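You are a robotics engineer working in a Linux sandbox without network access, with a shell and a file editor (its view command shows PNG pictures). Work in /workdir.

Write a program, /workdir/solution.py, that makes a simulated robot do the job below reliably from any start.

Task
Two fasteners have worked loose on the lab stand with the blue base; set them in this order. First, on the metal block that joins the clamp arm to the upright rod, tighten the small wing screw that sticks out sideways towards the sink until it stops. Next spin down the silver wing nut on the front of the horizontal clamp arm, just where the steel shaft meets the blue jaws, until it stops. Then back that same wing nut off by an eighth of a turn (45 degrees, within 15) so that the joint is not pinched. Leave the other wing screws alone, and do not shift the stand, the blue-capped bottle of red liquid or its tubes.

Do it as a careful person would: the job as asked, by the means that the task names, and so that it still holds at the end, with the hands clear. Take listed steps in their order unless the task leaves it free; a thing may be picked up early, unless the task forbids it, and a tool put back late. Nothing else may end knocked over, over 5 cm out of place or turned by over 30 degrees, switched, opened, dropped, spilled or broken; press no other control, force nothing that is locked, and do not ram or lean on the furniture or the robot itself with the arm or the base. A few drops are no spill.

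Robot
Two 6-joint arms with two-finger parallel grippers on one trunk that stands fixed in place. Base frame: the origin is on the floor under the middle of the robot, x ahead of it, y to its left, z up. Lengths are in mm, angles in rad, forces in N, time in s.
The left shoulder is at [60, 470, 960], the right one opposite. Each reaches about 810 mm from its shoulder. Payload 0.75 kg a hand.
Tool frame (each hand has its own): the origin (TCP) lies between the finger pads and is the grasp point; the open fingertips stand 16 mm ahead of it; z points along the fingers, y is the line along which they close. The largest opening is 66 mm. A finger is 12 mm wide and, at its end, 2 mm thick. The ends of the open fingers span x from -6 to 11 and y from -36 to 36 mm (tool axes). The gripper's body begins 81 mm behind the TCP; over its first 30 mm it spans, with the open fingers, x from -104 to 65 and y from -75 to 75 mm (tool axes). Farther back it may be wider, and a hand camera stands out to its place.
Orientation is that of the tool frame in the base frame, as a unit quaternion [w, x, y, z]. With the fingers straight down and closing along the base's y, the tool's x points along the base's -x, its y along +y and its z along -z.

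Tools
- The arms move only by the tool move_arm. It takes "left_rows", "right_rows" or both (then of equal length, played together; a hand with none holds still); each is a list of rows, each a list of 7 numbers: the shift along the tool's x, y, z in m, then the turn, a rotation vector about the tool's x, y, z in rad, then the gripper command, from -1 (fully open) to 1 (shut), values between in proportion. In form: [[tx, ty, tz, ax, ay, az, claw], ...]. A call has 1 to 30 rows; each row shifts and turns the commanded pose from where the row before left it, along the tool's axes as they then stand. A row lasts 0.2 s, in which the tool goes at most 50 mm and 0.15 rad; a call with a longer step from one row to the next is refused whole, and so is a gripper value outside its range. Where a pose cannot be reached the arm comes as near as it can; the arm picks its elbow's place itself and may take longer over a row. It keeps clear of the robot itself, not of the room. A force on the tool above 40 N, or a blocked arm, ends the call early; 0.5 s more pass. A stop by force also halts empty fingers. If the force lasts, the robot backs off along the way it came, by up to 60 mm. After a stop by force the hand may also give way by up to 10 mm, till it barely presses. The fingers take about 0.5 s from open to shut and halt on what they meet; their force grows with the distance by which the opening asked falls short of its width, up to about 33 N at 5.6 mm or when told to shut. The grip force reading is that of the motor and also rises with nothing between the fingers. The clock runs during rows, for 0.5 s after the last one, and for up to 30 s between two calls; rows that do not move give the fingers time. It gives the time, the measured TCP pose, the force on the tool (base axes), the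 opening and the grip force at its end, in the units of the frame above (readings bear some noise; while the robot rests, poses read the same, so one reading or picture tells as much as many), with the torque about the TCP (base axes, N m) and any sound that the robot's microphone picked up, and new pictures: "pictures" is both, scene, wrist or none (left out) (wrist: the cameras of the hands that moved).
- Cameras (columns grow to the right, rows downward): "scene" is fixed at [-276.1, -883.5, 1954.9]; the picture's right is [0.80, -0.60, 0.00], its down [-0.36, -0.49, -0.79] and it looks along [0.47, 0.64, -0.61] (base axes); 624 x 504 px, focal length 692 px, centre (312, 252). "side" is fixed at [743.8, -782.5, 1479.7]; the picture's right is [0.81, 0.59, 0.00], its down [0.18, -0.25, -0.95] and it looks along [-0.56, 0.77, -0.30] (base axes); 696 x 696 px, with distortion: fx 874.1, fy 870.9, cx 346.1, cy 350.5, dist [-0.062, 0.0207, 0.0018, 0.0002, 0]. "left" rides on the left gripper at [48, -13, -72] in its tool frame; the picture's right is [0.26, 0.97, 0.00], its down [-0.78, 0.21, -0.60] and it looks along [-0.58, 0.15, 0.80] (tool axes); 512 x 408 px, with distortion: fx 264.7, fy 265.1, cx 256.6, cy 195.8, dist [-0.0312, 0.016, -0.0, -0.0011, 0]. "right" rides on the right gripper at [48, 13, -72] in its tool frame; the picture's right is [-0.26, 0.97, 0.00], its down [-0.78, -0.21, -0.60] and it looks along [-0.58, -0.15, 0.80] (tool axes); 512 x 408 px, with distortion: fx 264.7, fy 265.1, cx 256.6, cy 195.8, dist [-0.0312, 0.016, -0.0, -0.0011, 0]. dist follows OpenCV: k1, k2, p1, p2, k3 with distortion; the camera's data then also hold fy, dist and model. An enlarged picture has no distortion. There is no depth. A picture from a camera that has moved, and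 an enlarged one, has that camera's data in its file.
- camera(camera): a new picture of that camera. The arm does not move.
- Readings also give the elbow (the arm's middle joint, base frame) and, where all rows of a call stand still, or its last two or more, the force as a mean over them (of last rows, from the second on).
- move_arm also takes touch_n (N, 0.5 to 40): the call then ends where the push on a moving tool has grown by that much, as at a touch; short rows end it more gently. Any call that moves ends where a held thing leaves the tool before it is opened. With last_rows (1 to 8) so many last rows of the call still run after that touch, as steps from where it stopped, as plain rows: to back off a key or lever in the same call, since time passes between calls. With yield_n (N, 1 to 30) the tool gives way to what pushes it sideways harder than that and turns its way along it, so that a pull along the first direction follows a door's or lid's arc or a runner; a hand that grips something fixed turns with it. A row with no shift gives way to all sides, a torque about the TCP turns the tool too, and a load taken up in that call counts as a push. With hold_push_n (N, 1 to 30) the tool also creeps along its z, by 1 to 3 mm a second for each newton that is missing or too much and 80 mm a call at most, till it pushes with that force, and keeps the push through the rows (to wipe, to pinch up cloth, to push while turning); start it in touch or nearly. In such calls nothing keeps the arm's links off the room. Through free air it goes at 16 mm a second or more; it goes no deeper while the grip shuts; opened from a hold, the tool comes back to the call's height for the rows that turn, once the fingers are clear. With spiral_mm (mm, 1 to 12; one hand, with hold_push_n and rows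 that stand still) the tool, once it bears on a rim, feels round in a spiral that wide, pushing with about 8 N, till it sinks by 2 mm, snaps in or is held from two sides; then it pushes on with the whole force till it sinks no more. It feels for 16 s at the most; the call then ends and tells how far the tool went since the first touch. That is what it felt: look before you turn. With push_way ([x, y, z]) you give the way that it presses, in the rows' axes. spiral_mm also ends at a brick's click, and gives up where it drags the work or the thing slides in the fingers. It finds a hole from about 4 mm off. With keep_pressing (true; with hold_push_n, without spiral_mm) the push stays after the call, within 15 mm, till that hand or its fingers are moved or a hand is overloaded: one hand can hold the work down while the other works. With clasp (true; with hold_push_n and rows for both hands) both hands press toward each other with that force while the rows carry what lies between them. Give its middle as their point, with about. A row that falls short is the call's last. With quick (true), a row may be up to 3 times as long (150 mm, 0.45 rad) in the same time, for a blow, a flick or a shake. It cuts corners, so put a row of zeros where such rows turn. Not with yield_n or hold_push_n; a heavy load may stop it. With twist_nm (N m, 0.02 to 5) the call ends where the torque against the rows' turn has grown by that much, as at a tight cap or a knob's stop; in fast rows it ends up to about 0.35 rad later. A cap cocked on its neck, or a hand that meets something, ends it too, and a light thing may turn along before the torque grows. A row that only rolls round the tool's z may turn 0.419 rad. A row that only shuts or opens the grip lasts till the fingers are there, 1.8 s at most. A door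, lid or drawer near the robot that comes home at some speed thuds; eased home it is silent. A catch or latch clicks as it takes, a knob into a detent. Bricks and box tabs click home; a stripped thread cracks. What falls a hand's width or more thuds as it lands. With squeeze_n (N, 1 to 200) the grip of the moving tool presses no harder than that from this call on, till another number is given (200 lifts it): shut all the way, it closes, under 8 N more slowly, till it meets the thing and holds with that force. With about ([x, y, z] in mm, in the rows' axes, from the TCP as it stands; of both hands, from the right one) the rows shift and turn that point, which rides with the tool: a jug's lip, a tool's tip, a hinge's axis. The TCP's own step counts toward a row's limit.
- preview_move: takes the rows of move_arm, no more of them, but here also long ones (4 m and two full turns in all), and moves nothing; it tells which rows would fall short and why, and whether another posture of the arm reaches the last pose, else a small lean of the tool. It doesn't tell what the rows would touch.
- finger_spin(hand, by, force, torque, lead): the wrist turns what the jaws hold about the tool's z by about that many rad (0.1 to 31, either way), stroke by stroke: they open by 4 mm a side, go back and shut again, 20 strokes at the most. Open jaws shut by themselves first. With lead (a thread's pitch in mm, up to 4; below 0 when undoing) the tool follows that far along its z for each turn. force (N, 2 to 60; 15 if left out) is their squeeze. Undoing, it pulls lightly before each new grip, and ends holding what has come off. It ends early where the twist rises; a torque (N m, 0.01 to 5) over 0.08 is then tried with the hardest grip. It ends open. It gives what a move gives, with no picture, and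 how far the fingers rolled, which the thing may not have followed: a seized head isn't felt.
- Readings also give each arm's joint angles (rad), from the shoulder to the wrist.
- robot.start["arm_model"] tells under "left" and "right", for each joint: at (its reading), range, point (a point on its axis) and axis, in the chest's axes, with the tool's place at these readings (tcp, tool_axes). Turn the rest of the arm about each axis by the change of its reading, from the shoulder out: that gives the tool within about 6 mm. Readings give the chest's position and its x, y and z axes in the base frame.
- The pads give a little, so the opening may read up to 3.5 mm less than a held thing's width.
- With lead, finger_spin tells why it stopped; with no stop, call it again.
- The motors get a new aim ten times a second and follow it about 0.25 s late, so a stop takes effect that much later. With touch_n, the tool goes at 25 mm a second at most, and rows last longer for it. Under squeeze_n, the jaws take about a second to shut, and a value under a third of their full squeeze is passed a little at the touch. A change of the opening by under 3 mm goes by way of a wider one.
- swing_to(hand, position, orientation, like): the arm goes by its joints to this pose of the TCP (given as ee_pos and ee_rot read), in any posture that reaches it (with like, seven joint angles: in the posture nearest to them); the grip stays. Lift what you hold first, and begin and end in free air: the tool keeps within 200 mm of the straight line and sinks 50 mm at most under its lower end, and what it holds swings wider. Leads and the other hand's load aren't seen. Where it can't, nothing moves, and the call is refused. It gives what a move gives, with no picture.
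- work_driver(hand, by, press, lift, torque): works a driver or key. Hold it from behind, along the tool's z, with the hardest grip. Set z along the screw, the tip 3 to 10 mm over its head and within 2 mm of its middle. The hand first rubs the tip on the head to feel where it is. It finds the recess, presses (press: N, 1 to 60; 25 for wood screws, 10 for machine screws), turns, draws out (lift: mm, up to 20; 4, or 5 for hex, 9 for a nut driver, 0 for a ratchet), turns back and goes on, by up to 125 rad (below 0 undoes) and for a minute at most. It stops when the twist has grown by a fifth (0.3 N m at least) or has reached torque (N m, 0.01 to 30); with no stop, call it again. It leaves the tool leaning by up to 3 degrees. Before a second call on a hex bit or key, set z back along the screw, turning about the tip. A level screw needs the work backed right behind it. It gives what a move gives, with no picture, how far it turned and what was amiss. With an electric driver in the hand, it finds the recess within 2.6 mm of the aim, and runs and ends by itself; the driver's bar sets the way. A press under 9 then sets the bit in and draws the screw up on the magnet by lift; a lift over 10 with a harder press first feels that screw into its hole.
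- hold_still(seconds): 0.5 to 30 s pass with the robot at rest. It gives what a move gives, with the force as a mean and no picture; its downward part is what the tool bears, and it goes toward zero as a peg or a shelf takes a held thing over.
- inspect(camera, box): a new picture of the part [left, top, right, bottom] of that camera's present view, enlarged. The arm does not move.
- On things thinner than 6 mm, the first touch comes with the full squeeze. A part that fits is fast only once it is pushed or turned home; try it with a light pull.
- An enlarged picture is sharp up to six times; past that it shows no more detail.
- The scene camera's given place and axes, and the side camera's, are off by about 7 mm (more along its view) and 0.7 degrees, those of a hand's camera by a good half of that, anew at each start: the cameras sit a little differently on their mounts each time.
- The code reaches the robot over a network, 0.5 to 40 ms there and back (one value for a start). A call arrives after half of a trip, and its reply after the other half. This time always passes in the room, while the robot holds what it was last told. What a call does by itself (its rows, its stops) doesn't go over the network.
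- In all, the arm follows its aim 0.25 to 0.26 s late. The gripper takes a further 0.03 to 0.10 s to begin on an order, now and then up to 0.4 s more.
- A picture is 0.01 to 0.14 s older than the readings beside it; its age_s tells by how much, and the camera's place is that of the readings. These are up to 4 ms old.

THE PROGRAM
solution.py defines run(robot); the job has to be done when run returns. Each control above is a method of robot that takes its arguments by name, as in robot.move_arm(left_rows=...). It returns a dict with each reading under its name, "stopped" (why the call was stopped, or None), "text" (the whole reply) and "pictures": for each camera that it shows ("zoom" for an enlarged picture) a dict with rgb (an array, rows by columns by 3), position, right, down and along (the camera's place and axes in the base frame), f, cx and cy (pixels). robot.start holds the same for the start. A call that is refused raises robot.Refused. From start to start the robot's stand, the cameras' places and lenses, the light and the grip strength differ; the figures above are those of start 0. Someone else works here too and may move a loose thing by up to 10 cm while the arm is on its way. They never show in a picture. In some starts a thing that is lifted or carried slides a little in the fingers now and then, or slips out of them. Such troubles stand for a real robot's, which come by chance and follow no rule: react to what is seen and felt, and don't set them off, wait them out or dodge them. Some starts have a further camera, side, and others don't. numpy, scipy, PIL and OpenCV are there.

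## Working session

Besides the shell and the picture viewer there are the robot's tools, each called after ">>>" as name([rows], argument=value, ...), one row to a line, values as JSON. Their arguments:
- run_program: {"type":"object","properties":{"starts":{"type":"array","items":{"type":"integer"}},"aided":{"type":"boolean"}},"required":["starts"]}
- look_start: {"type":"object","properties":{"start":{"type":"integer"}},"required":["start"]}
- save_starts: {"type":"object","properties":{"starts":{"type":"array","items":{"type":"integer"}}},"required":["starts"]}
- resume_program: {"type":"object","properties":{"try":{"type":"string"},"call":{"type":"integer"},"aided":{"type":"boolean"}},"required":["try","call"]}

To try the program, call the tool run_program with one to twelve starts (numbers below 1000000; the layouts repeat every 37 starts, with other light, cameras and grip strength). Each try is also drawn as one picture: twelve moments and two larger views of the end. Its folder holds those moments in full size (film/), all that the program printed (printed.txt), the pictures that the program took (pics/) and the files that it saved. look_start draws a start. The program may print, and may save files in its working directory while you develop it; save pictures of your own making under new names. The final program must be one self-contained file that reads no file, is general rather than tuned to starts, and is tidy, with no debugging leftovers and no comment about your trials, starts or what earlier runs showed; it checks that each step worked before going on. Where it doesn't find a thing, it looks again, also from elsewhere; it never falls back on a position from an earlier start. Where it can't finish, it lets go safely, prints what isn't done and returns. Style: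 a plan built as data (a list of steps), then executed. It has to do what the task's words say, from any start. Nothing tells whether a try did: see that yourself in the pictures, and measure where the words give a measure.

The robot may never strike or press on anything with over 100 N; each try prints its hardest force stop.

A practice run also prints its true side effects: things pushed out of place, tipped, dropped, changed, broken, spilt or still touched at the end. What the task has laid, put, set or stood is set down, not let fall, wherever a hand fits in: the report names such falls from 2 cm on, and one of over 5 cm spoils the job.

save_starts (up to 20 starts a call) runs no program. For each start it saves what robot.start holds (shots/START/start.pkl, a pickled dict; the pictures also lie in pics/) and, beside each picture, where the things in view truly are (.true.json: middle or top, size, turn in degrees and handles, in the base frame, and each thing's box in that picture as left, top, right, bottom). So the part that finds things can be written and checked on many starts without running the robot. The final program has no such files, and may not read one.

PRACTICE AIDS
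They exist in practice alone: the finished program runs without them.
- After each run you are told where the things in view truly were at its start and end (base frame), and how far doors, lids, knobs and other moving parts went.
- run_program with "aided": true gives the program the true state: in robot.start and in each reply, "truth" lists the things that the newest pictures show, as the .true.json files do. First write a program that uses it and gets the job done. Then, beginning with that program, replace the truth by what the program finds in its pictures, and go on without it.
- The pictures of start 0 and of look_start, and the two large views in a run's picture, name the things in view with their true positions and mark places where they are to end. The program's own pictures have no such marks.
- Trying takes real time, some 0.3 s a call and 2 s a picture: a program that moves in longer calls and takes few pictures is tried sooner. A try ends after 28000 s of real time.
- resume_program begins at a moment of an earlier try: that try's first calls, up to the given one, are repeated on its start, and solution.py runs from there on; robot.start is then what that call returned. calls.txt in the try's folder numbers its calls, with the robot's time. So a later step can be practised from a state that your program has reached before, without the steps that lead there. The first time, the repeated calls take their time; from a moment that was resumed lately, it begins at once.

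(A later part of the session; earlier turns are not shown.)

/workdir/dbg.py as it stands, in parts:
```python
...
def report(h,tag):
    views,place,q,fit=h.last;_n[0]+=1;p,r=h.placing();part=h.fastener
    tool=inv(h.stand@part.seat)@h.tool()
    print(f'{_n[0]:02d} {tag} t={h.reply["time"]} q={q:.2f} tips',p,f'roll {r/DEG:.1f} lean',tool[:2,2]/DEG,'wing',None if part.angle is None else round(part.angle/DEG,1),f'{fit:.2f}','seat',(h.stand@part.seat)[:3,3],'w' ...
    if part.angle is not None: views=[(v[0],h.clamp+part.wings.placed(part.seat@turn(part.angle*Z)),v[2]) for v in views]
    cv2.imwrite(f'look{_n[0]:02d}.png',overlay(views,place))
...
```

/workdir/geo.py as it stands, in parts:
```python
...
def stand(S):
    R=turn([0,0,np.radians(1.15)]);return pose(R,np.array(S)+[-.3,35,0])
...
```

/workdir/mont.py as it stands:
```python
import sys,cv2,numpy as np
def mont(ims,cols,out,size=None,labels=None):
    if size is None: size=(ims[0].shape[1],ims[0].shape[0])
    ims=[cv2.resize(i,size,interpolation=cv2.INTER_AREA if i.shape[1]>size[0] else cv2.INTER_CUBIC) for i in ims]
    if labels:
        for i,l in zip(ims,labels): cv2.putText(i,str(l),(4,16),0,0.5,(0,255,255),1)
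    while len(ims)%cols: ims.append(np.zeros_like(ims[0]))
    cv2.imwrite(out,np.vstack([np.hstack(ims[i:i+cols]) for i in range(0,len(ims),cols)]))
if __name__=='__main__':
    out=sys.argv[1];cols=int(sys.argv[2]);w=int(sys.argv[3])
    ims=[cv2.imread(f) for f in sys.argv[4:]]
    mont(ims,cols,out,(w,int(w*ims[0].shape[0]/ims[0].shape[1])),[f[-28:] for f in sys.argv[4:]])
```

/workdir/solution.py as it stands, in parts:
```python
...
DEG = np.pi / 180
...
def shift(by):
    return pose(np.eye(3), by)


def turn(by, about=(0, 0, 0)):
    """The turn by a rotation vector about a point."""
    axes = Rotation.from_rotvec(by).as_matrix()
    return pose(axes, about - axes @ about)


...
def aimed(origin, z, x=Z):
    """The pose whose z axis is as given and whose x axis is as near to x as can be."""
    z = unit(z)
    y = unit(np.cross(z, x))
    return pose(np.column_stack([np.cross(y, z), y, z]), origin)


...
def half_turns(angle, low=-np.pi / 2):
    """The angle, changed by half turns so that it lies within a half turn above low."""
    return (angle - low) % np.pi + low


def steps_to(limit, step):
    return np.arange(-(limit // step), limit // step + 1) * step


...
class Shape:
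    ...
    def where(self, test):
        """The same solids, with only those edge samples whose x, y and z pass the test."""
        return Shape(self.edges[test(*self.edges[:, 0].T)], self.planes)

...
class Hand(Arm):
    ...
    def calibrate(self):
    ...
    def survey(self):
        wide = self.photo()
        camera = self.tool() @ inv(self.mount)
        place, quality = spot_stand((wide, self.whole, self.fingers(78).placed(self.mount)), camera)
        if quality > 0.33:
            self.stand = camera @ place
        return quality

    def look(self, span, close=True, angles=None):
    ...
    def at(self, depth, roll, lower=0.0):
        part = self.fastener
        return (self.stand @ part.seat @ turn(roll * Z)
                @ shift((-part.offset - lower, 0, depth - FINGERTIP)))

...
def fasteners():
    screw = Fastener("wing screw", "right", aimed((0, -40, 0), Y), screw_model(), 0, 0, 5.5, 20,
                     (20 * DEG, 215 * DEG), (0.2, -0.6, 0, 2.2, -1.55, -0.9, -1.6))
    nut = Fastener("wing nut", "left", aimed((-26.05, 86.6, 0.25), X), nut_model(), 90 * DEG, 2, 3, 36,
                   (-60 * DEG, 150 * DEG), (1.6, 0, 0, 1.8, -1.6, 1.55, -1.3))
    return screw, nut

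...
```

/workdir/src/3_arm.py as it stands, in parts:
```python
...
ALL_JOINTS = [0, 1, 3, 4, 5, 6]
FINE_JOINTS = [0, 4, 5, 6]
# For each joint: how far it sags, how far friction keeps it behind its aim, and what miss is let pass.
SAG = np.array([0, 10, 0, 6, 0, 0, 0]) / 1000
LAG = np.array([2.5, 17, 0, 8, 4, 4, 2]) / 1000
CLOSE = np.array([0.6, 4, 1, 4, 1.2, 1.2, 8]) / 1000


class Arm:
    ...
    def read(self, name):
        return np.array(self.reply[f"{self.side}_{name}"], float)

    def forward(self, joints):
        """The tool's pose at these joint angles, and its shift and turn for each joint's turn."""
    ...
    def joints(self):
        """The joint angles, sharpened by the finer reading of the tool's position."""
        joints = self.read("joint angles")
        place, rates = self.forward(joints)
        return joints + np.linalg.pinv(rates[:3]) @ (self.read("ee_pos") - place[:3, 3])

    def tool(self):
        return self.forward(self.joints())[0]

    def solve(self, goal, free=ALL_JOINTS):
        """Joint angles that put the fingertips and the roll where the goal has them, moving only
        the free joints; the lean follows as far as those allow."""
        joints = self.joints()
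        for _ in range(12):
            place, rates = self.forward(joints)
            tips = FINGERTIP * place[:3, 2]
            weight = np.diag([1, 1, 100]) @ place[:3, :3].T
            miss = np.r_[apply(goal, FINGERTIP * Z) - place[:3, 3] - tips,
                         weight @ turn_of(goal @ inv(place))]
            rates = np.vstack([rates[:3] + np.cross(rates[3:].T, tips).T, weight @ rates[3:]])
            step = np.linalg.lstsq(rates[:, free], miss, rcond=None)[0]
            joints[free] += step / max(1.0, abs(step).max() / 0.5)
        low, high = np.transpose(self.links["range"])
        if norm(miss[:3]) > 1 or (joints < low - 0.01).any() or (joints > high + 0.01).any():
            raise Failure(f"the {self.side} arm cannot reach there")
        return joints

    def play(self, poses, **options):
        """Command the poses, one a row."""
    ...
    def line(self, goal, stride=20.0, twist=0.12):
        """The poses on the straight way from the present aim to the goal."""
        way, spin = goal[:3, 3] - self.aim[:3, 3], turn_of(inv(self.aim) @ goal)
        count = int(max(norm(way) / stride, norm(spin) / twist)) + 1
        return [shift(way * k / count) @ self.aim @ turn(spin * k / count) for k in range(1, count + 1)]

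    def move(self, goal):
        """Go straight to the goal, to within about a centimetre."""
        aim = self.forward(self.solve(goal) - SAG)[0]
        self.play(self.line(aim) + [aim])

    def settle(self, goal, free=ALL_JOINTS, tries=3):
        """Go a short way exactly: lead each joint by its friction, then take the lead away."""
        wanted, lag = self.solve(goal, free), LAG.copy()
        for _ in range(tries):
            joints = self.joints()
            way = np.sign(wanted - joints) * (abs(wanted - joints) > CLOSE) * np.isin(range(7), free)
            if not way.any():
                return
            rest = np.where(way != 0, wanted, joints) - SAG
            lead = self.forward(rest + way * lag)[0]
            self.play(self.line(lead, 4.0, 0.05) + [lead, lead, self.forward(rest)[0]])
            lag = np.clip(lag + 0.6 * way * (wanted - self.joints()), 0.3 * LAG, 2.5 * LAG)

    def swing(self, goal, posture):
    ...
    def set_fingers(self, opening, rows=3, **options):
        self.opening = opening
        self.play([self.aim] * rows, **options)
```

View /workdir/v/m.png

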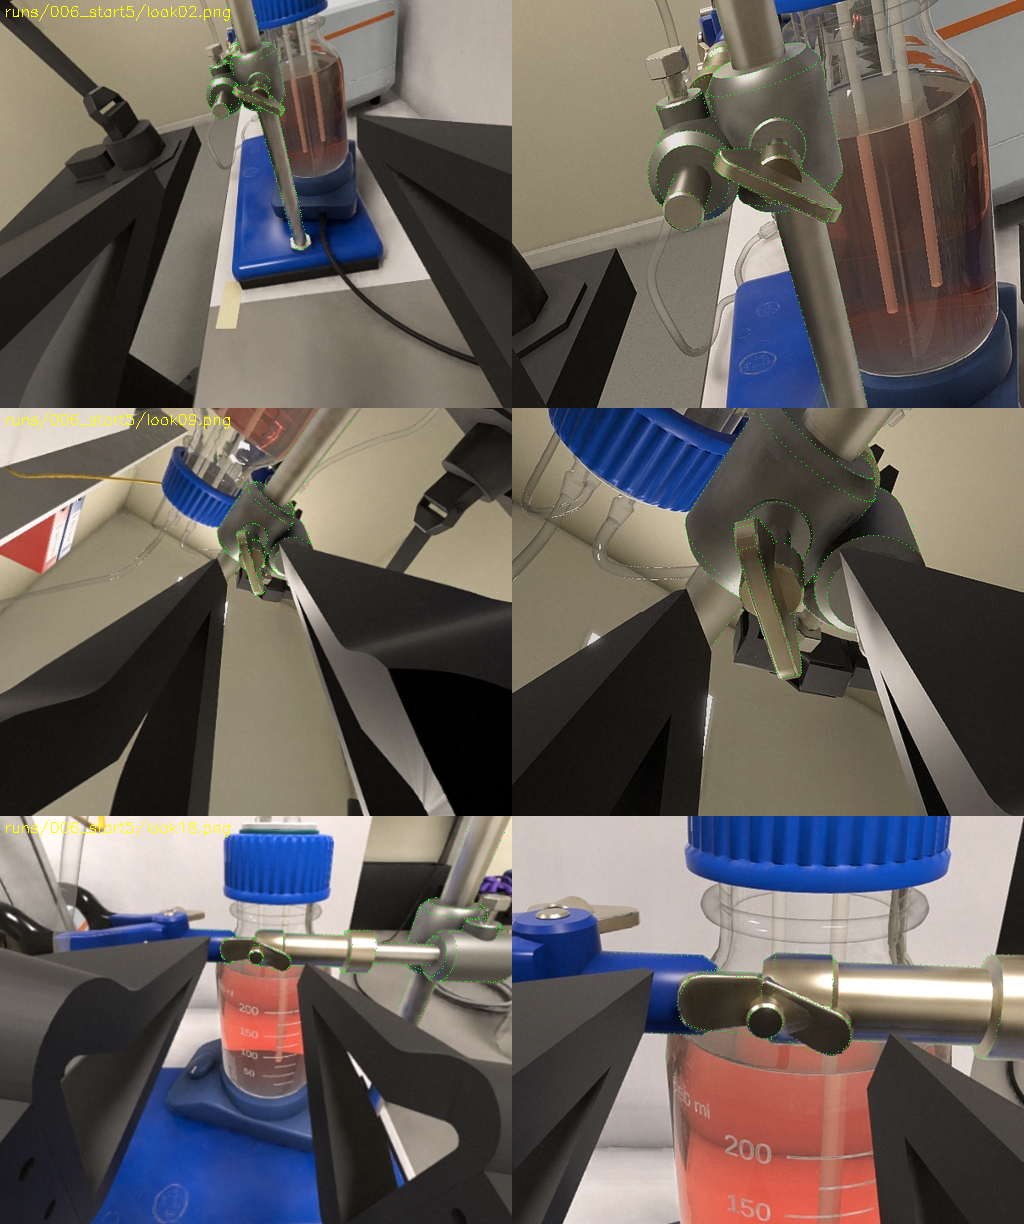

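```bash
cd /workdir && python3 - <<'E'
import re
p='src/3_arm.py';s=open(p).read()
s=s.replace('''# For each joint: how far it sags, how far friction keeps it behind its aim, and what miss is let pass.
SAG = np.array([0, 10, 0, 6, 0, 0, 0]) / 1000
LAG = np.array([2.5, 17, 0, 8, 4, 4, 2]) / 1000
CLOSE = np.array([0.6, 4, 1, 4, 1.2, 1.2, 8]) / 1000
''','''# A joint sags by this much for each mm of lever that the hand's weight has on it.
SAG = 2.1e-5
# For each joint: how far friction keeps it behind its aim, and what miss is let pass.
LAG = np.array([2.5, 12, 0, 8, 5, 5, 1]) / 1000
CLOSE = np.array([0.8, 5, 1, 4, 1.8, 1.8, 12]) / 1000
''')
s=s.replace('''    def solve(self, goal''','''    def aim_for(self, joints):
        """The pose to command so that the arm, with its sag, stands at these joint angles."""
        return self.forward(joints + SAG * self.forward(joints)[1][2] * np.isin(range(7), ALL_JOINTS))[0]

    def solve(self, goal''')
s=s.replace("aim = self.forward(self.solve(goal) - SAG)[0]","aim = self.aim_for(self.solve(goal))")
s=s.replace("rest = np.where(way != 0, wanted, joints) - SAG","rest = np.where(way != 0, wanted, joints)")
s=s.replace("lead = self.forward(rest + way * lag)[0]","lead = self.aim_for(rest + way * lag)")
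s=s.replace("[lead, lead, self.forward(rest)[0]]","[lead, lead, self.aim_for(rest)]")
open(p,'w').write(s)
E
cat > exp2.py <<'E'
def run(robot):
    for part,sv in zip(fasteners(),[aimed((300,-260,1220),(.5,1,0)),aimed((220,110,1200),X)]):
        h=Hand(robot,part);print('cal',h.calibrate(),inv(h.mount)[:3,3])
        h.swing(sv,part.posture);print(h.joints(),'survey',h.survey())
        h.move(h.at(-120,0,-20));h.look(25,False);report(h,'mid')
        h.move(h.at(-45,0));h.look(15,True,np.arange(0,180,4)*DEG);report(h,'near')
        print('sag',(-SAG*h.forward(h.joints())[1][2]*1000).round(1))
        roll=half_turns(part.angle-part.across,part.rolls[0])
        h.opening=part.opening
        h.move(h.at(-30,roll));h.look(10);report(h,'rolled')
        h.settle(h.at(-12,roll));h.look(6);report(h,'standoff')
        near=lambda: part.angle+steps_to(25*DEG,4*DEG)
        try:
            for d in (-5,-1,part.depth,part.depth):
                h.settle(h.at(d,roll),FINE_JOINTS);h.look(4,True,near());report(h,'fine')
            h.set_fingers(0,7,squeeze_n=15);h.look(4,True,near());report(h,'grip')
            start=h.aim;j0=h.read('joint angles')[6]
            for k in range(1,8 if part.side=='right' else 13):
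                g=start@turn(k*10*DEG*Z,(part.offset,0,0));h.play(h.line(g,20,.06)+[g,g])
                print('   cmd',k*10,'got %.1f'%((h.read('joint angles')[6]-j0)/DEG),'F',h.read('ft_force'),'grip',h.read('grip_force'))
                h.look(4,True,near());report(h,'turn')
        except Failure as e: print(e)
        h.set_fingers(part.opening);h.look(4,True,near());report(h,'open')
        h.move(h.tool()@shift(-40*Z));h.look(10,True,near());report(h,'back')
        h.opening=66;h.move(h.at(-140,0,-60));h.move(sv);h.swing(h.forward(h.home)[0],h.home)
E
cat src/[1-4]*.py dbg.py exp2.py > solution.py
```

```text
(no output)
```

>>> run_program(starts=[5])

```text
start 5: the program crashed; ended at 69 s after 69 calls; force stops 0; side effects: none; picture: runs/007_start5/film.png
truly, at the start (base frame, mm): boss head wing screw middle [449.0, -9.0, 1075.0], turned to 50.0 degrees (shut 0.0, open 180.0); clamp shaft wing nut middle [424.0, 110.0, 1076.0], turned to 100.0 degrees (shut 0.0, open 180.0); green crocodile clip middle [482.0, 297.0, 1131.0], turned -89.0 degrees; pump track shoe middle [434.0, 305.0, 995.0], slid to -0.0 (shut 0.0, open 6.0); flow cell middle [445.0, 253.0, 1086.0], turned -89.0 degrees; tube connector middle [396.0, 371.0, 907.0], turned -53.0 degrees; pump rotor middle [437.0, 306.0, 962.0], turned to -0.0 degrees (shut 0.0, open 360.0); pump speed knob middle [489.0, 283.0, 1041.0], turned to 124.1 degrees (shut 0.0, open 270.0); yellow crocodile clip middle [438.0, 220.0, 1140.0], turned -89.0 degrees; green test lead middle [583.0, 486.0, 1064.0]; sponge middle [450.0, -600.0, 916.0]; peristaltic pump middle [514.0, 330.0, 982.0], turned -73.0 degrees; feed tube middle [369.0, 231.0, 947.0]; tube connector middle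 [402.0, 172.0, 1069.0], turned 161.0 degrees; return line middle [490.0, 199.0, 1154.0]; clamp jaw middle [456.0, 183.0, 1077.0], turned to 0.0 degrees (shut 0.0, open 8.0)
truly, at the end (base frame, mm): boss head wing screw middle [449.0, -9.0, 1075.0], turned to -0.0 degrees (shut 0.0, open 180.0); clamp shaft wing nut middle [424.0, 110.0, 1076.0], turned to 100.0 degrees (shut 0.0, open 180.0); stand clamp middle [435.0, 80.0, 1075.0], slid to -56.5 (shut 0.0, open 250.0); reservoir bottle middle [476.0, 100.0, 1034.0], turned -89.0 degrees; port cap middle [476.0, 100.0, 1057.0], turned -89.0 degrees; red bottle cap middle [565.0, -210.0, 1040.0], turned -175.0 degrees; waste bottle middle [565.0, -210.0, 972.0], turned -175.0 degrees; magnetic stirrer middle [479.0, 113.0, 941.0], turned -105.0 degrees; suction tube middle [430.0, 134.0, 1128.0]; clamp wing screw middle [471.0, 151.0, 1078.0], turned to 0.2 degrees (shut 0.0, open 360.0); retort stand middle [446.0, 138.0, 1151.0], turned -89.0 degrees; tube connector middle [402.0, 172.0, 1069.0], turned 161.0 degrees; clamp jaw middle [456.0, 183.0, 1077.0], turned to 0.0 degrees (shut 0.0, open 8.0); stirrer speed dial middle [487.0, 158.0, 948.0], turned to 0.0 degrees (shut 0.0, open 270.0); green crocodile clip middle [482.0, 297.0, 1131.0], turned -89.0 degrees; pump track shoe middle [434.0, 305.0, 995.0], slid to -0.0 (shut 0.0, open 6.0)
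truly, parts that move: boss head wing screw turns from 0 (shut) to 180 (open) degrees: 50 at the start, -0 to 50 on the way, -0 at the end; clamp shaft wing nut turns from 0 (shut) to 180 (open) degrees: 100 at the start, 100 to 100 on the way, 100 at the end; pump track shoe slides from 0 (shut) to 6 (open) mm: -0 at the start, -0 to -0 on the way, -0 at the end; pump rotor turns from 0 (shut) to 360 (open) degrees: -0 at the start, -0 to -0 on the way, -0 at the end; pump speed knob turns from 0 (shut) to 270 (open) degrees: 124.1 at the start, 124.1 to 124.1 on the way, 124.1 at the end; clamp jaw turns from 0 (shut) to 8 (open) degrees: 0 at the start, 0 to 0 on the way, 0 at the end; stand clamp slides from 0 (shut) to 250 (open) mm: -56.5 at the start, -56.5 to -56.5 on the way, -56.5 at the end; clamp wing screw turns from 0 (shut) to 360 (open) degrees: 0.2 at the start, 0.2 to 0.2 on the way, 0.2 at the end
] roll 130.8 lean [0.24 2.66] wing 129.3 0.63 seat [ 424.91   -9.1  1071.44] w 20.1 Mz -0.09
09 grip t=50.1 q=0.51 tips [0.03 0.62 5.29] roll 130.8 lean [-0.12  2.33] wing 129.2 0.58 seat [ 424.73   -9.04 1071.18] w 3.1 Mz -0.09
   cmd 10 got 9.3 F [0.7 0.3 2.2] grip 15.2
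10 turn t=52.3 q=0.49 tips [0.17 0.88 5.2 ] roll 140.0 lean [-0.28  1.83] wing 136.2 0.55 seat [ 424.44   -9.06 1070.9 ] w 3.1 Mz -0.14
   cmd 20 got 19.5 F [-2.4 -0.8  1.9] grip 15.2
11 turn t=54.5 q=0.43 tips [-0.14  0.29  5.56] roll 150.8 lean [0.24 2.67] wing 150.2 0.62 seat [ 425.1    -9.38 1071.32] w 3.1 Mz -0.03
   cmd 30 got 29.6 F [-1.7 -2.1  2.3] grip 15.8
12 turn t=56.8 q=0.44 tips [-0.1   0.07  5.97] roll 161.2 lean [0.13 2.9 ] wing 162.2 0.64 seat [ 425.29   -9.76 1071.19] w 3.1 Mz -0.02
   cmd 40 got 39.3 F [-1.2 -1.3  0.6] grip 15.2
13 turn t=59.0 q=0.44 tips [-0.15  0.06  5.89] roll 171.1 lean [0.19 2.9 ] wing 172.2 0.56 seat [ 425.18   -9.78 1071.24] w 3.1 Mz -0.13
   cmd 50 got 49.2 F [-2.8 -1.2  2. ] grip 15.8
14 turn t=61.2 q=0.43 tips [-0.37  0.14  5.43] roll -179.3 lean [0.35 2.54] wing 181.5 0.48 seat [ 425.     -9.34 1071.38] w 3.1 Mz -0.03
   cmd 60 got 58.7 F [ 0.7 -0.7  0.9] grip 15.3
15 turn t=63.2 q=0.51 tips [-0.59  0.81  5.49] roll -169.7 lean [0.37 2.53] wing 181.5 0.61 seat [ 424.64   -9.55 1071.32] w 5.1 Mz -0.28
   cmd 70 got 68.4 F [1.9 1.5 0.4] grip 16.1
16 turn t=65.2 q=0.48 tips [-0.91  1.27  5.28] roll -160.2 lean [0.2  2.55] wing 180.7 0.61 seat [ 424.54   -9.69 1071.36] w 7.1 Mz -0.35
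17 open t=67.2 q=0.48 tips [-1.    0.87  5.28] roll -158.8 lean [0.04 2.36] wing 180.1 0.60 seat [ 424.6    -9.55 1071.16] w 20.4 Mz -0.05
18 back t=69.2 q=0.45 tips [-16.08   4.8  -32.  ] roll -157.4 lean [-0.62  2.23] wing 180.6 0.54 seat [ 420.84   -9.88 1071.01] w 20.4 Mz 0.10
Traceback (most recent call last):
  File "solution.py", line 637, in run
    h.opening=66;h.move(h.at(-140,0,-60));h.move(sv);h.swing(h.forward(h.home)[0],h.home)
                 ~~~~~~^^^^^^^^^^^^^^^^^^
  File "solution.py", line 463, in move
    aim = self.aim_for(self.solve(goal))
                       ~~~~~~~~~~^^^^^^
  File "solution.py", line 439, in solve
    raise Failure(f"the {self.side} arm cannot reach there")
<run_path>.Failure: the right arm cannot reach there
```

```bash
cd /workdir && cat runs/007_start5/printed.txt | cut -c1-220 | head -32;  python3 mont.py v/m.png 1 1024 runs/007_start5/look09.png runs/007_start5/look14.png runs/007_start5/look16.png
```

```text
cal 0.818752892989726 [ 42.42  11.79 -59.43]
[ 0.21 -0.69  0.    2.3  -1.55 -0.9  -1.6 ] survey 0.5448899730173166
01 mid t=16.3 q=0.54 tips [  13.17    4.96 -124.62] roll 0.7 lean [-1.7   2.09] wing None 0.00 seat [ 419.53   -7.14 1067.51] w 66.0 Mz -0.01
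02 near t=18.4 q=0.48 tips [ -1.88  -3.35 -43.09] roll 0.4 lean [-2.38 -0.94] wing 130.4 0.52 seat [ 422.21  -10.17 1070.65] w 66.0 Mz -0.03
sag [-0.  10.7 -0.   7.2 -3.5  1.9  0. ]
03 rolled t=24.3 q=0.52 tips [  3.34  -0.85 -30.83] roll 129.9 lean [-1.28 -0.05] wing 130.4 0.00 seat [ 423.5   -10.28 1070.37] w 20.1 Mz -0.10
04 standoff t=30.3 q=0.51 tips [ -0.14  -0.7  -12.  ] roll 131.1 lean [ 0.16 -0.17] wing 130.4 0.00 seat [ 424.02  -10.35 1070.95] w 20.1 Mz -0.01
05 fine t=32.6 q=0.48 tips [-0.61 -0.44 -5.54] roll 130.2 lean [0.21 0.98] wing 130.1 0.56 seat [ 424.5    -9.79 1071.2 ] w 20.1 Mz -0.02
06 fine t=37.4 q=0.49 tips [-0.54 -0.59 -1.  ] roll 130.6 lean [0.3  1.58] wing 129.6 0.59 seat [ 424.62   -9.89 1071.19] w 20.1 Mz 0.01
07 fine t=42.2 q=0.50 tips [-0.45  0.02  5.23] roll 130.4 lean [0.28 2.67] wing 129.3 0.61 seat [ 424.91   -9.23 1071.43] w 20.1 Mz 0.06
08 fine t=46.8 q=0.50 tips [-0.37  0.22  5.18] roll 130.8 lean [0.24 2.66] wing 129.3 0.63 seat [ 424.91   -9.1  1071.44] w 20.1 Mz -0.09
09 grip t=50.1 q=0.51 tips [0.03 0.62 5.29] roll 130.8 lean [-0.12  2.33] wing 129.2 0.58 seat [ 424.73   -9.04 1071.18] w 3.1 Mz -0.09
   cmd 10 got 9.3 F [0.7 0.3 2.2] grip 15.2
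10 turn t=52.3 q=0.49 tips [0.17 0.88 5.2 ] roll 140.0 lean [-0.28  1.83] wing 136.2 0.55 seat [ 424.44   -9.06 1070.9 ] w 3.1 Mz -0.14
   cmd 20 got 19.5 F [-2.4 -0.8  1.9] grip 15.2
11 turn t=54.5 q=0.43 tips [-0.14  0.29  5.56] roll 150.8 lean [0.24 2.67] wing 150.2 0.62 seat [ 425.1    -9.38 1071.32] w 3.1 Mz -0.03
   cmd 30 got 29.6 F [-1.7 -2.1  2.3] grip 15.8
12 turn t=56.8 q=0.44 tips [-0.1   0.07  5.97] roll 161.2 lean [0.13 2.9 ] wing 162.2 0.64 seat [ 425.29   -9.76 1071.19] w 3.1 Mz -0.02
   cmd 40 got 39.3 F [-1.2 -1.3  0.6] grip 15.2
13 turn t=59.0 q=0.44 tips [-0.15  0.06  5.89] roll 171.1 lean [0.19 2.9 ] wing 172.2 0.56 seat [ 425.18   -9.78 1071.24] w 3.1 Mz -0.13
   cmd 50 got 49.2 F [-2.8 -1.2  2. ] grip 15.8
14 turn t=61.2 q=0.43 tips [-0.37  0.14  5.43] roll -179.3 lean [0.35 2.54] wing 181.5 0.48 seat [ 425.     -9.34 1071.38] w 3.1 Mz -0.03
   cmd 60 got 58.7 F [ 0.7 -0.7  0.9] grip 15.3
15 turn t=63.2 q=0.51 tips [-0.59  0.81  5.49] roll -169.7 lean [0.37 2.53] wing 181.5 0.61 seat [ 424.64   -9.55 1071.32] w 5.1 Mz -0.28
   cmd 70 got 68.4 F [1.9 1.5 0.4] grip 16.1
16 turn t=65.2 q=0.48 tips [-0.91  1.27  5.28] roll -160.2 lean [0.2  2.55] wing 180.7 0.61 seat [ 424.54   -9.69 1071.36] w 7.1 Mz -0.35
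17 open t=67.2 q=0.48 tips [-1.    0.87  5.28] roll -158.8 lean [0.04 2.36] wing 180.1 0.60 seat [ 424.6    -9.55 1071.16] w 20.4 Mz -0.05
18 back t=69.2 q=0.45 tips [-16.08   4.8  -32.  ] roll -157.4 lean [-0.62  2.23] wing 180.6 0.54 seat [ 420.84   -9.88 1071.01] w 20.4 Mz 0.10
Traceback (most recent call last):
```

View /workdir/v/m.png

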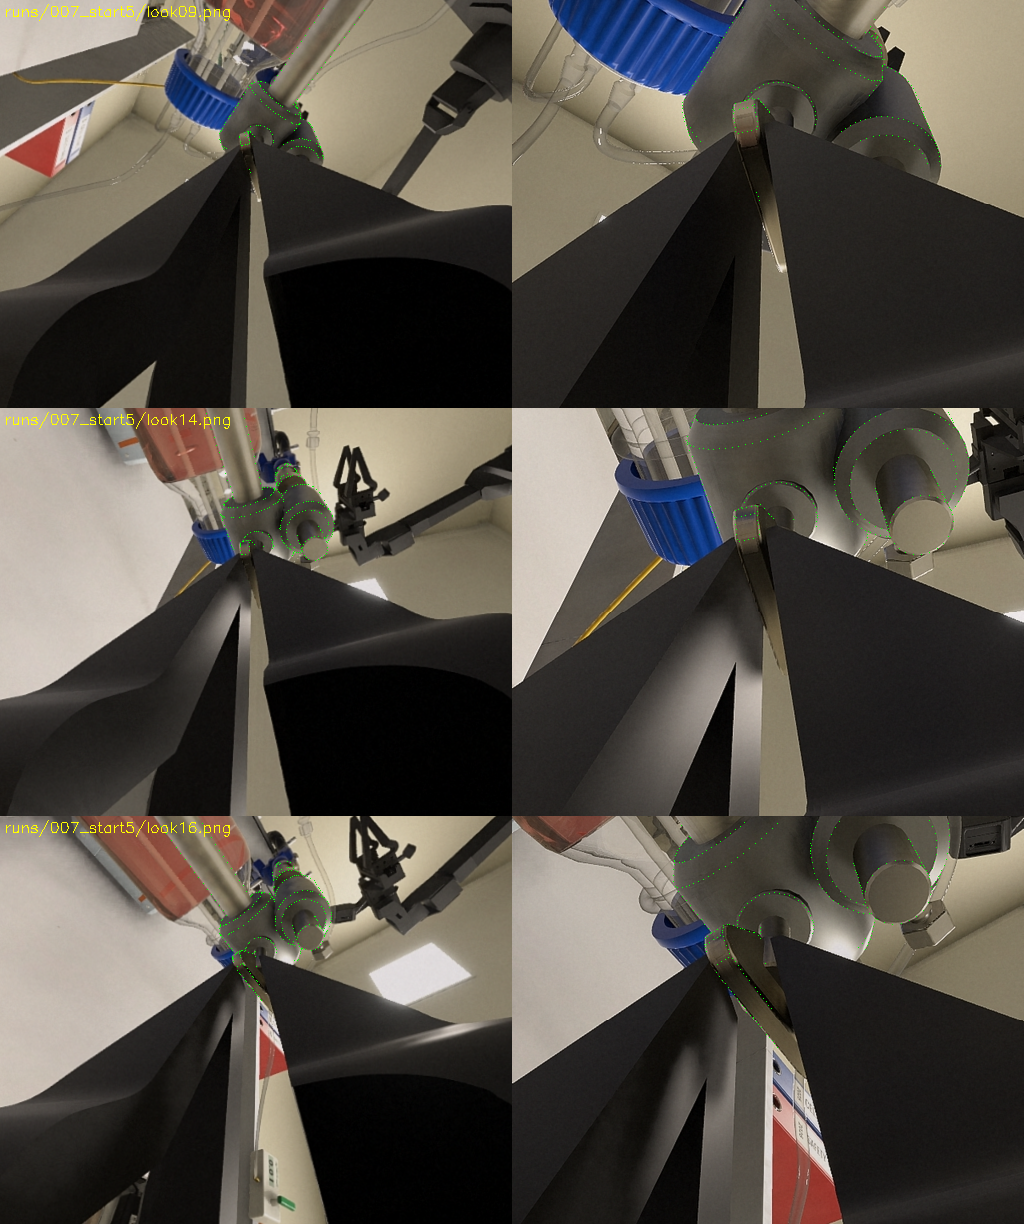

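```bash
cd /workdir && python3 - <<'E'
s=open('exp2.py').read()
s=s.replace("aimed((220,110,1200),X)]):","aimed((220,110,1200),X)]):\n        if part.side=='right': continue")
s=s.replace("h.move(h.tool()@shift(-40*Z));","h.settle(h.tool()@shift(-12*Z),FINE_JOINTS,1);h.look(4,True,near());report(h,'out');h.move(h.tool()@shift(-30*Z));")
open('exp3.py','w').write(s)
E
cat src/[1-4]*.py dbg.py exp3.py > solution.py
```

```text
(no output)
```

>>> run_program(starts=[5])

```text
start 5: the program crashed; ended at 74 s after 81 calls; force stops 0; side effects: shaft nut is still touched; picture: runs/008_start5/film.png
truly, at the start (base frame, mm): boss head wing screw middle [449.0, -9.0, 1075.0], turned to 50.0 degrees (shut 0.0, open 180.0); clamp shaft wing nut middle [424.0, 110.0, 1076.0], turned to 100.0 degrees (shut 0.0, open 180.0); green crocodile clip middle [482.0, 297.0, 1131.0], turned -89.0 degrees; pump track shoe middle [434.0, 305.0, 995.0], slid to -0.0 (shut 0.0, open 6.0); flow cell middle [445.0, 253.0, 1086.0], turned -89.0 degrees; tube connector middle [396.0, 371.0, 907.0], turned -53.0 degrees; pump rotor middle [437.0, 306.0, 962.0], turned to -0.0 degrees (shut 0.0, open 360.0); pump speed knob middle [489.0, 283.0, 1041.0], turned to 124.1 degrees (shut 0.0, open 270.0); yellow crocodile clip middle [438.0, 220.0, 1140.0], turned -89.0 degrees; green test lead middle [583.0, 486.0, 1064.0]; sponge middle [450.0, -600.0, 916.0]; peristaltic pump middle [514.0, 330.0, 982.0], turned -73.0 degrees; feed tube middle [369.0, 231.0, 947.0]; tube connector middle [402.0, 172.0, 1069.0], turned 161.0 degrees; return line middle [490.0, 199.0, 1154.0]; clamp jaw middle [456.0, 183.0, 1077.0], turned to 0.0 degrees (shut 0.0, open 8.0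)
truly, at the end (base frame, mm): boss head wing screw middle [453.0, -12.0, 1075.0], turned to 50.0 degrees (shut 0.0, open 180.0); clamp shaft wing nut middle [427.0, 106.0, 1076.0], turned to 25.2 degrees (shut 0.0, open 180.0); stand clamp middle [437.0, 77.0, 1075.0], slid to -56.5 (shut 0.0, open 250.0); tube connector middle [405.0, 171.0, 1069.0], turned 161.0 degrees; suction tube middle [433.0, 132.0, 1128.0]; clamp wing screw middle [473.0, 149.0, 1078.0], turned to 0.2 degrees (shut 0.0, open 360.0); port cap middle [478.0, 98.0, 1057.0], turned -89.0 degrees; clamp jaw middle [458.0, 181.0, 1077.0], turned to 0.0 degrees (shut 0.0, open 8.0); reservoir bottle middle [478.0, 98.0, 1034.0], turned -89.0 degrees; yellow crocodile clip middle [439.0, 217.0, 1140.0], turned -88.0 degrees; retort stand middle [448.0, 135.0, 1151.0], turned -88.0 degrees; return line middle [492.0, 197.0, 1154.0]; flow cell middle [446.0, 250.0, 1086.0], turned -88.0 degrees; magnetic stirrer middle [481.0, 110.0, 941.0], turned -104.0 degrees; stirrer speed dial middle [488.0, 155.0, 948.0], turned to 0.0 degrees (shut 0.0, open 270.0); feed tube middle [371.0, 230.0, 947.0]
truly, parts that move: boss head wing screw turns from 0 (shut) to 180 (open) degrees: 50 at the start, 50 to 50 on the way, 50 at the end; clamp shaft wing nut turns from 0 (shut) to 180 (open) degrees: 100 at the start, 25.2 to 100 on the way, 25.2 at the end; pump track shoe slides from 0 (shut) to 6 (open) mm: -0 at the start, -0 to -0 on the way, -0 at the end; pump rotor turns from 0 (shut) to 360 (open) degrees: -0 at the start, -0 to -0 on the way, -0 at the end; pump speed knob turns from 0 (shut) to 270 (open) degrees: 124.1 at the start, 124.1 to 124.1 on the way, 124.1 at the end; clamp jaw turns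 from 0 (shut) to 8 (open) degrees: 0 at the start, 0 to 0 on the way, 0 at the end; stand clamp slides from 0 (shut) to 250 (open) mm: -56.5 at the start, -56.6 to -56.5 on the way, -56.5 at the end; clamp wing screw turns from 0 (shut) to 360 (open) degrees: 0.2 at the start, 0.2 to 0.2 on the way, 0.2 at the end
l 53.6 lean [1.87 1.61] wing 99.2 0.16 seat [ 441.25  141.55 1063.44] w 0.0 Mz -0.13
   cmd 50 got -49.7 F [-0.4  0.8  1.2] grip 19.9
14 turn t=58.6 q=0.50 tips [-2.21 -1.17 -0.14] roll 63.7 lean [2.36 0.65] wing 101.7 0.19 seat [ 441.59  141.78 1063.66] w 0.0 Mz -0.04
   cmd 60 got -59.9 F [-1.6  1.7  1. ] grip 19.3
15 turn t=60.8 q=0.48 tips [-2.3  -0.82  0.39] roll 73.7 lean [2.03 1.66] wing 103.2 0.21 seat [ 441.13  141.69 1063.77] w 0.0 Mz -0.01
   cmd 70 got -69.9 F [-3.4  0.3 -0.1] grip 20.2
16 turn t=62.8 q=0.52 tips [-2.78 -0.77  0.72] roll 83.6 lean [1.78 1.73] wing 104.8 0.20 seat [ 440.72  141.75 1063.95] w 0.0 Mz -0.01
   cmd 80 got -80.0 F [ 1.3 -4.2  0.3] grip 19.3
17 turn t=64.7 q=0.49 tips [-4.45 -0.43  1.6 ] roll 93.8 lean [1.81 1.71] wing 108.1 0.21 seat [ 440.52  141.87 1064.25] w 0.0 Mz -0.04
   cmd 90 got -90.0 F [ 0.9 -2.3  0.7] grip 19.3
18 turn t=66.7 q=0.36 tips [-5.14  0.16  0.52] roll 103.9 lean [2.93 1.43] wing 107.6 0.24 seat [ 441.82  143.02 1064.5 ] w 0.0 Mz -0.02
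   cmd 100 got -100.1 F [ 0.9  0.4 -1.1] grip 19.4
19 turn t=68.6 q=0.38 tips [-5.3   0.03  1.47] roll 113.7 lean [3.67 1.45] wing 108.4 0.27 seat [ 440.77  142.65 1064.64] w 0.0 Mz -0.01
   cmd 110 got -107.1 F [ 0.9 -5.3  0.9] grip 19.6
20 turn t=70.7 q=0.37 tips [-4.64 -0.32  3.26] roll 120.9 lean [4.51 1.91] wing 112.5 0.26 seat [ 438.83  141.71 1064.65] w 0.0 Mz -0.03
   cmd 120 got -107.2 F [ 3.  -7.6  2.9] grip 19.6
21 turn t=72.1 q=0.42 tips [-5.22 -0.36  2.44] roll 121.5 lean [5.22 2.37] wing 88.0 0.24 seat [ 439.75  142.05 1065.03] w 0.0 Mz -0.09
22 open t=74.0 q=0.39 tips [-5.79 -0.92  1.46] roll 122.0 lean [4.91 2.26] wing 88.7 0.14 seat [ 440.72  141.95 1065.11] w 36.0 Mz -0.01
Traceback (most recent call last):
  File "solution.py", line 637, in run
    h.settle(h.tool()@shift(-12*Z),FINE_JOINTS,1);h.look(4,True,near());report(h,'out');h.move(h.tool()@shift(-30*Z));h.look(10,True,near());report(h,'back')
    ~~~~~~~~^^^^^^^^^^^^^^^^^^^^^^^^^^^^^^^^^^^^^
  File "solution.py", line 468, in settle
    wanted, lag = self.solve(goal, free), LAG.copy()
                  ~~~~~~~~~~^^^^^^^^^^^^
  File "solution.py", line 439, in solve
    raise Failure(f"the {self.side} arm cannot reach there")
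<run_path>.Failure: the left arm cannot reach there
```

```bash
cd /workdir && cat runs/008_start5/printed.txt | cut -c1-220 | head -22;  python3 mont.py v/m.png 1 1024 runs/008_start5/look08.png runs/008_start5/look09.png runs/008_start5/look15.png; python3 -c "
import pickle;s=pickle.load(open('shots/5/start.pkl','rb'));print(s['arm_model']['left'])"
```

```text
cal 0.7856834580339678 [ 45.73 -10.62 -73.59]
[ 1.68  0.03  0.    1.74 -1.54  1.68 -1.38] survey 0.46926205916403774
01 mid t=13.5 q=0.50 tips [   7.39    1.56 -123.95] roll -0.0 lean [-1.08  1.99] wing None 0.00 seat [ 437.48  153.89 1053.61] w 66.0 Mz 0.01
02 near t=15.6 q=0.50 tips [ -7.44  -9.02 -44.68] roll 1.5 lean [-0.6 -0. ] wing 103.9 0.49 seat [ 438.09  148.13 1060.36] w 66.0 Mz -0.05
sag [ 0.   8.5  0.   6.   3.4 -2.3  0. ]
03 rolled t=17.7 q=0.51 tips [  0.01  -6.06 -30.15] roll 13.9 lean [-1.23 -0.16] wing 103.9 0.00 seat [ 437.76  146.27 1060.48] w 36.0 Mz -0.07
04 standoff t=23.8 q=0.50 tips [ -2.86   0.21 -11.79] roll 14.3 lean [-0.14 -0.11] wing 103.9 0.00 seat [ 437.97  145.07 1061.96] w 36.0 Mz -0.04
05 fine t=28.8 q=0.50 tips [-1.61 -0.94 -4.97] roll 13.7 lean [-0.08  0.16] wing 104.3 0.58 seat [ 438.11  144.68 1062.61] w 36.0 Mz -0.03
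06 fine t=31.1 q=0.48 tips [-0.19  0.15 -1.35] roll 14.0 lean [-0.13  0.67] wing 104.2 0.58 seat [ 438.32  144.44 1062.74] w 36.0 Mz 0.02
07 fine t=36.0 q=0.47 tips [-0.36  1.18 -0.06] roll 13.8 lean [-0.36  1.42] wing 104.7 0.57 seat [ 438.62  143.92 1062.88] w 35.4 Mz 0.04
08 fine t=40.6 q=0.47 tips [-0.57  1.77  0.05] roll 13.7 lean [-0.13  1.64] wing 105.1 0.56 seat [ 438.93  143.84 1062.88] w 34.3 Mz 0.00
09 grip t=47.9 q=0.40 tips [ 0.   -4.13  0.09] roll 13.7 lean [0.89 1.47] wing 87.0 0.16 seat [ 441.42  141.24 1063.32] w 0.0 Mz -0.11
   cmd 10 got -10.1 F [-4.9  9.1  0. ] grip 19.5
10 turn t=50.1 q=0.43 tips [-0.48 -3.26  0.47] roll 23.7 lean [0.85 1.64] wing 89.2 0.16 seat [ 441.19  141.29 1063.36] w 0.0 Mz -0.04
   cmd 20 got -19.9 F [-3.   6.2  1.5] grip 19.4
11 turn t=52.4 q=0.41 tips [-0.62 -2.51  0.57] roll 33.6 lean [1.74 1.77] wing 87.9 0.13 seat [ 441.03  141.2  1063.45] w 0.0 Mz -0.04
   cmd 30 got -29.7 F [-2.1  0.3  1.6] grip 19.8
12 turn t=54.6 q=0.43 tips [-0.96 -1.88  0.33] roll 43.4 lean [1.89 1.63] wing 98.7 0.13 seat [ 441.12  141.4  1063.44] w 0.0 Mz -0.08
   cmd 40 got -39.8 F [-1.3 -5.2  1.3] grip 19.8
13 turn t=56.7 q=0.46 tips [-1.66 -1.19  0.25] roll 53.6 lean [1.87 1.61] wing 99.2 0.16 seat [ 441.25  141.55 1063.44] w 0.0 Mz -0.13
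   cmd 50 got -49.7 F [-0.4  0.8  1.2] grip 19.9
14 turn t=58.6 q=0.50 tips [-2.21 -1.17 -0.14] roll 63.7 lean [2.36 0.65] wing 101.7 0.19 seat [ 441.59  141.78 1063.66] w 0.0 Mz -0.04
{'at': [0.00175, -0.3372, 0.0, 1.58598, -0.0007, 1.90049, 0.00175], 'range': [[-3.05433, 3.05433], [-1.81514, 1.22173], [0.0, 0.0], [0.03491, 3.10669], [-3.05433, 3.05433], [-1.8326, 2.19911], [-3.05433, 3.05433]], 'point': [[60.0, 470.0, -48.1], [60.0, 470.0, 0.0], [60.0, 470.0, 0.0], [17.0, 470.1, 302.8], [206.7, 469.8, 366.1], [301.5, 469.6, 397.7], [300.7, 469.7, 293.0]], 'axis': [[0.0, 0.0, -1.0], [0.0017, 1.0, 0.0], [0.0, 0.0, 0.0], [0.0017, 1.0, 0.0], [-0.9486, 0.0016, -0.3164], [0.0014, 1.0, 0.0006], [0.0078, -0.0007, 1.0]], 'slides': [False, False, False, False, False, False, False], 'tcp': [300.1, 469.7, 198.0], 'tool_axes': [[-1.0, -0.0011, 0.0071], [-0.0011, 1.0, 0.0007], [-0.0071, 0.0007, -1.0]]}
```

View /workdir/v/m.png

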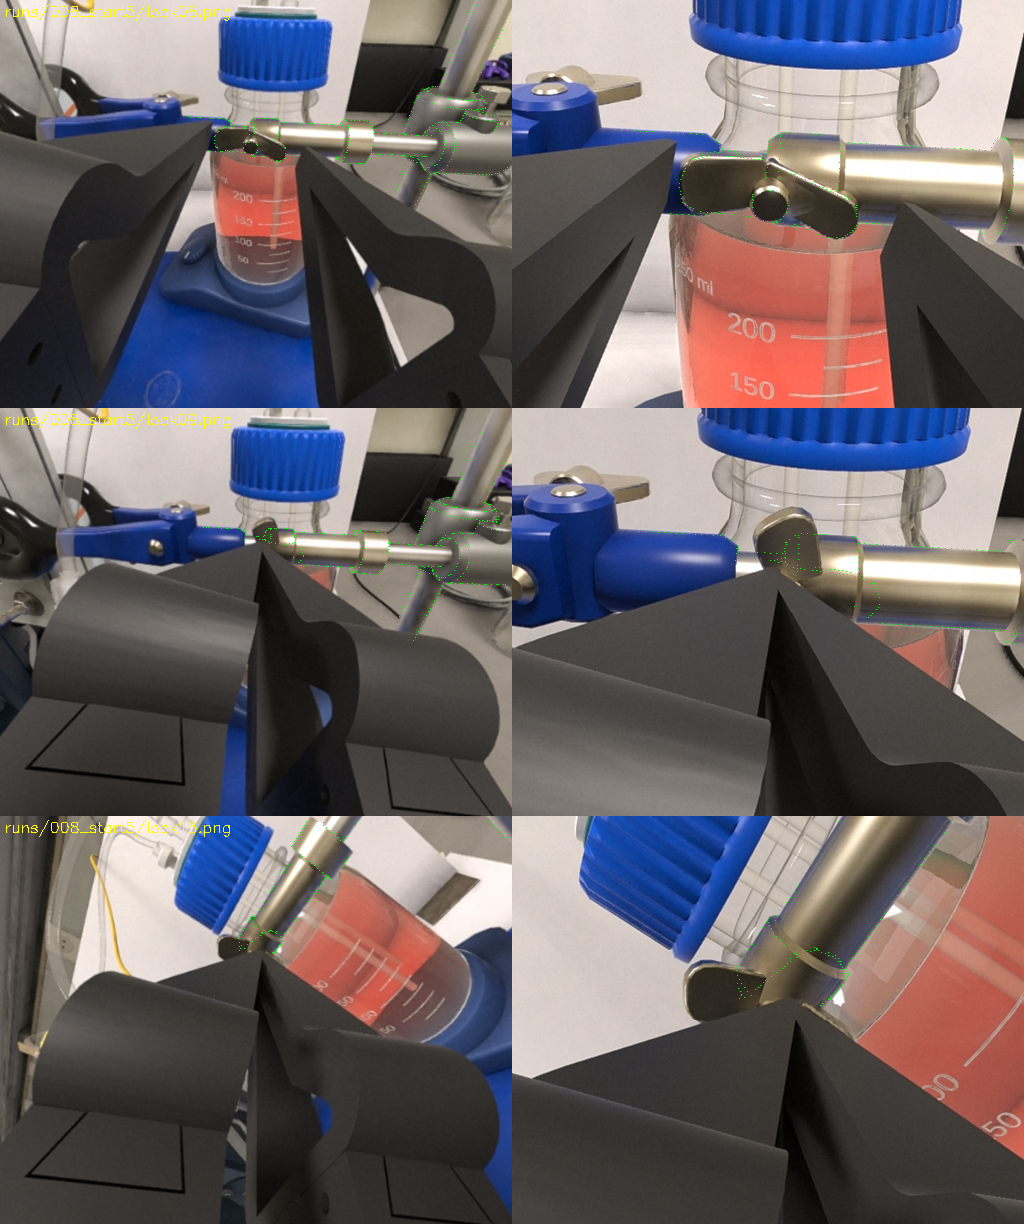

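```bash
cd /workdir && python3 - <<'E'
import json,glob
seen={}
for f in glob.glob('shots/5/pics/*.true.json')+glob.glob('shots/2/pics/*.true.json')+glob.glob('shots/8/pics/*.true.json'):
    d=json.load(open(f))
    for t in (d if isinstance(d,list) else d.get('things',d)):
        if any(k in t['name'] for k in('wing','clamp','stand')): seen.setdefault(t['name'],(f,t))
for v in seen.values(): print(v)
E
sed -n 15,50p runs/008_start5/calls.txt | cut -c1-260
```

```text
('shots/5/pics/000_side.true.json', {'name': 'boss head wing screw', 'centre': [449.0, -9.0, 1075.0], 'handles': [[449.0, -11.0, 1075.0]], 'moves': 'turns', 'axis': [0.02, -1.0, 0.0], 'pivot': [449.0, 11.0, 1075.0], 'now': 50.0, 'shut_open': [0.0, 180.0], 'box': [472, 450, 492, 468]})
('shots/5/pics/000_side.true.json', {'name': 'clamp shaft wing nut', 'centre': [424.0, 110.0, 1076.0], 'handles': [[422.0, 110.0, 1076.0]], 'moves': 'turns', 'axis': [-1.0, -0.02, 0.0], 'pivot': [426.0, 110.0, 1076.0], 'now': 100.0, 'shut_open': [0.0, 180.0], 'box': [464, 412, 469, 427]})
('shots/5/pics/000_side.true.json', {'name': 'clamp jaw', 'centre': [456.0, 183.0, 1077.0], 'moves': 'turns', 'axis': [-0.02, -0.02, -1.0], 'pivot': [432.0, 144.0, 1079.0], 'now': 0.0, 'shut_open': [0.0, 8.0]})
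('shots/2/pics/000_side.true.json', {'name': 'tube clamp lever', 'centre': [424.0, 364.0, 1010.0], 'handles': [[424.0, 365.0, 1009.0]], 'moves': 'turns', 'axis': [0.96, 0.29, 0.0], 'pivot': [430.0, 346.0, 1011.0], 'now': -0.0, 'shut_open': [0.0, 70.0], 'box': [183, 408, 190, 413]})
15 17.7 s camera
16 17.7 s inspect
17 20.8 s move_arm
18 22.1 s move_arm
19 23.8 s move_arm
20 23.8 s camera
21 23.9 s inspect
22 26.1 s move_arm
23 27.5 s move_arm
24 28.8 s move_arm
25 28.8 s camera
26 28.9 s inspect
27 31.1 s move_arm
28 31.1 s camera
29 31.2 s inspect
30 33.4 s move_arm
31 34.7 s move_arm
32 36.0 s move_arm
33 36.0 s camera
34 36.1 s inspect
35 38.0 s move_arm
36 39.3 s move_arm
37 40.6 s move_arm
38 40.6 s camera
39 40.7 s inspect
40 47.9 s move_arm
41 47.9 s camera
42 48.0 s inspect
43 50.1 s move_arm
44 50.1 s camera
45 50.2 s inspect
46 52.4 s move_arm
47 52.4 s camera
48 52.4 s inspect
49 54.6 s move_arm
50 54.6 s camera
```

```bash
cd /workdir && cat > exp4.py <<'E'
def run(robot):
    part=fasteners()[1];sv=aimed((220,110,1200),X);part.offset=3.35
    h=Hand(robot,part);print('cal',h.calibrate(),inv(h.mount)[:3,3])
    h.swing(sv,part.posture);print(h.joints(),'survey',h.survey())
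    h.move(h.at(-120,0,-20));h.look(25,False)
    h.move(h.at(-45,0));h.look(15,True,np.arange(0,180,4)*DEG);report(h,'near')
    h.opening=0
    def at(x,y,d,roll): return h.stand@part.seat@shift((x,y,0))@turn(roll*Z)@shift((-part.offset,0,d-16))
    for x,y,roll in [(0,y,0) for y in (-28,-18,-11,-5,0,5,11,18,28)]+[(x,20,90) for x in (4,7,9.5)]+[(x,0,90) for x in (7.5,10)]+[(x,-20,90) for x in (5,8)]:
        roll*=DEG
        h.move(at(x,y,-20,roll));h.look(10)
        h.settle(at(x,y,-10,roll));h.look(6)
        h.settle(at(x,y,-4,roll),FINE_JOINTS)
        h.settle(at(x,y,6,roll),FINE_JOINTS,1);h.look(4);print((x,y),h.read('ft_force'),end=' ');report(h,'probe')
        h.settle(at(x,y,-8,roll),FINE_JOINTS,1)
    h.move(h.at(-45,0));h.set_fingers(66);h.look(15,True,np.arange(0,180,4)*DEG);report(h,'near')
E
cat src/[1-4]*.py dbg.py exp4.py > solution.py
```

```text
(no output)
```

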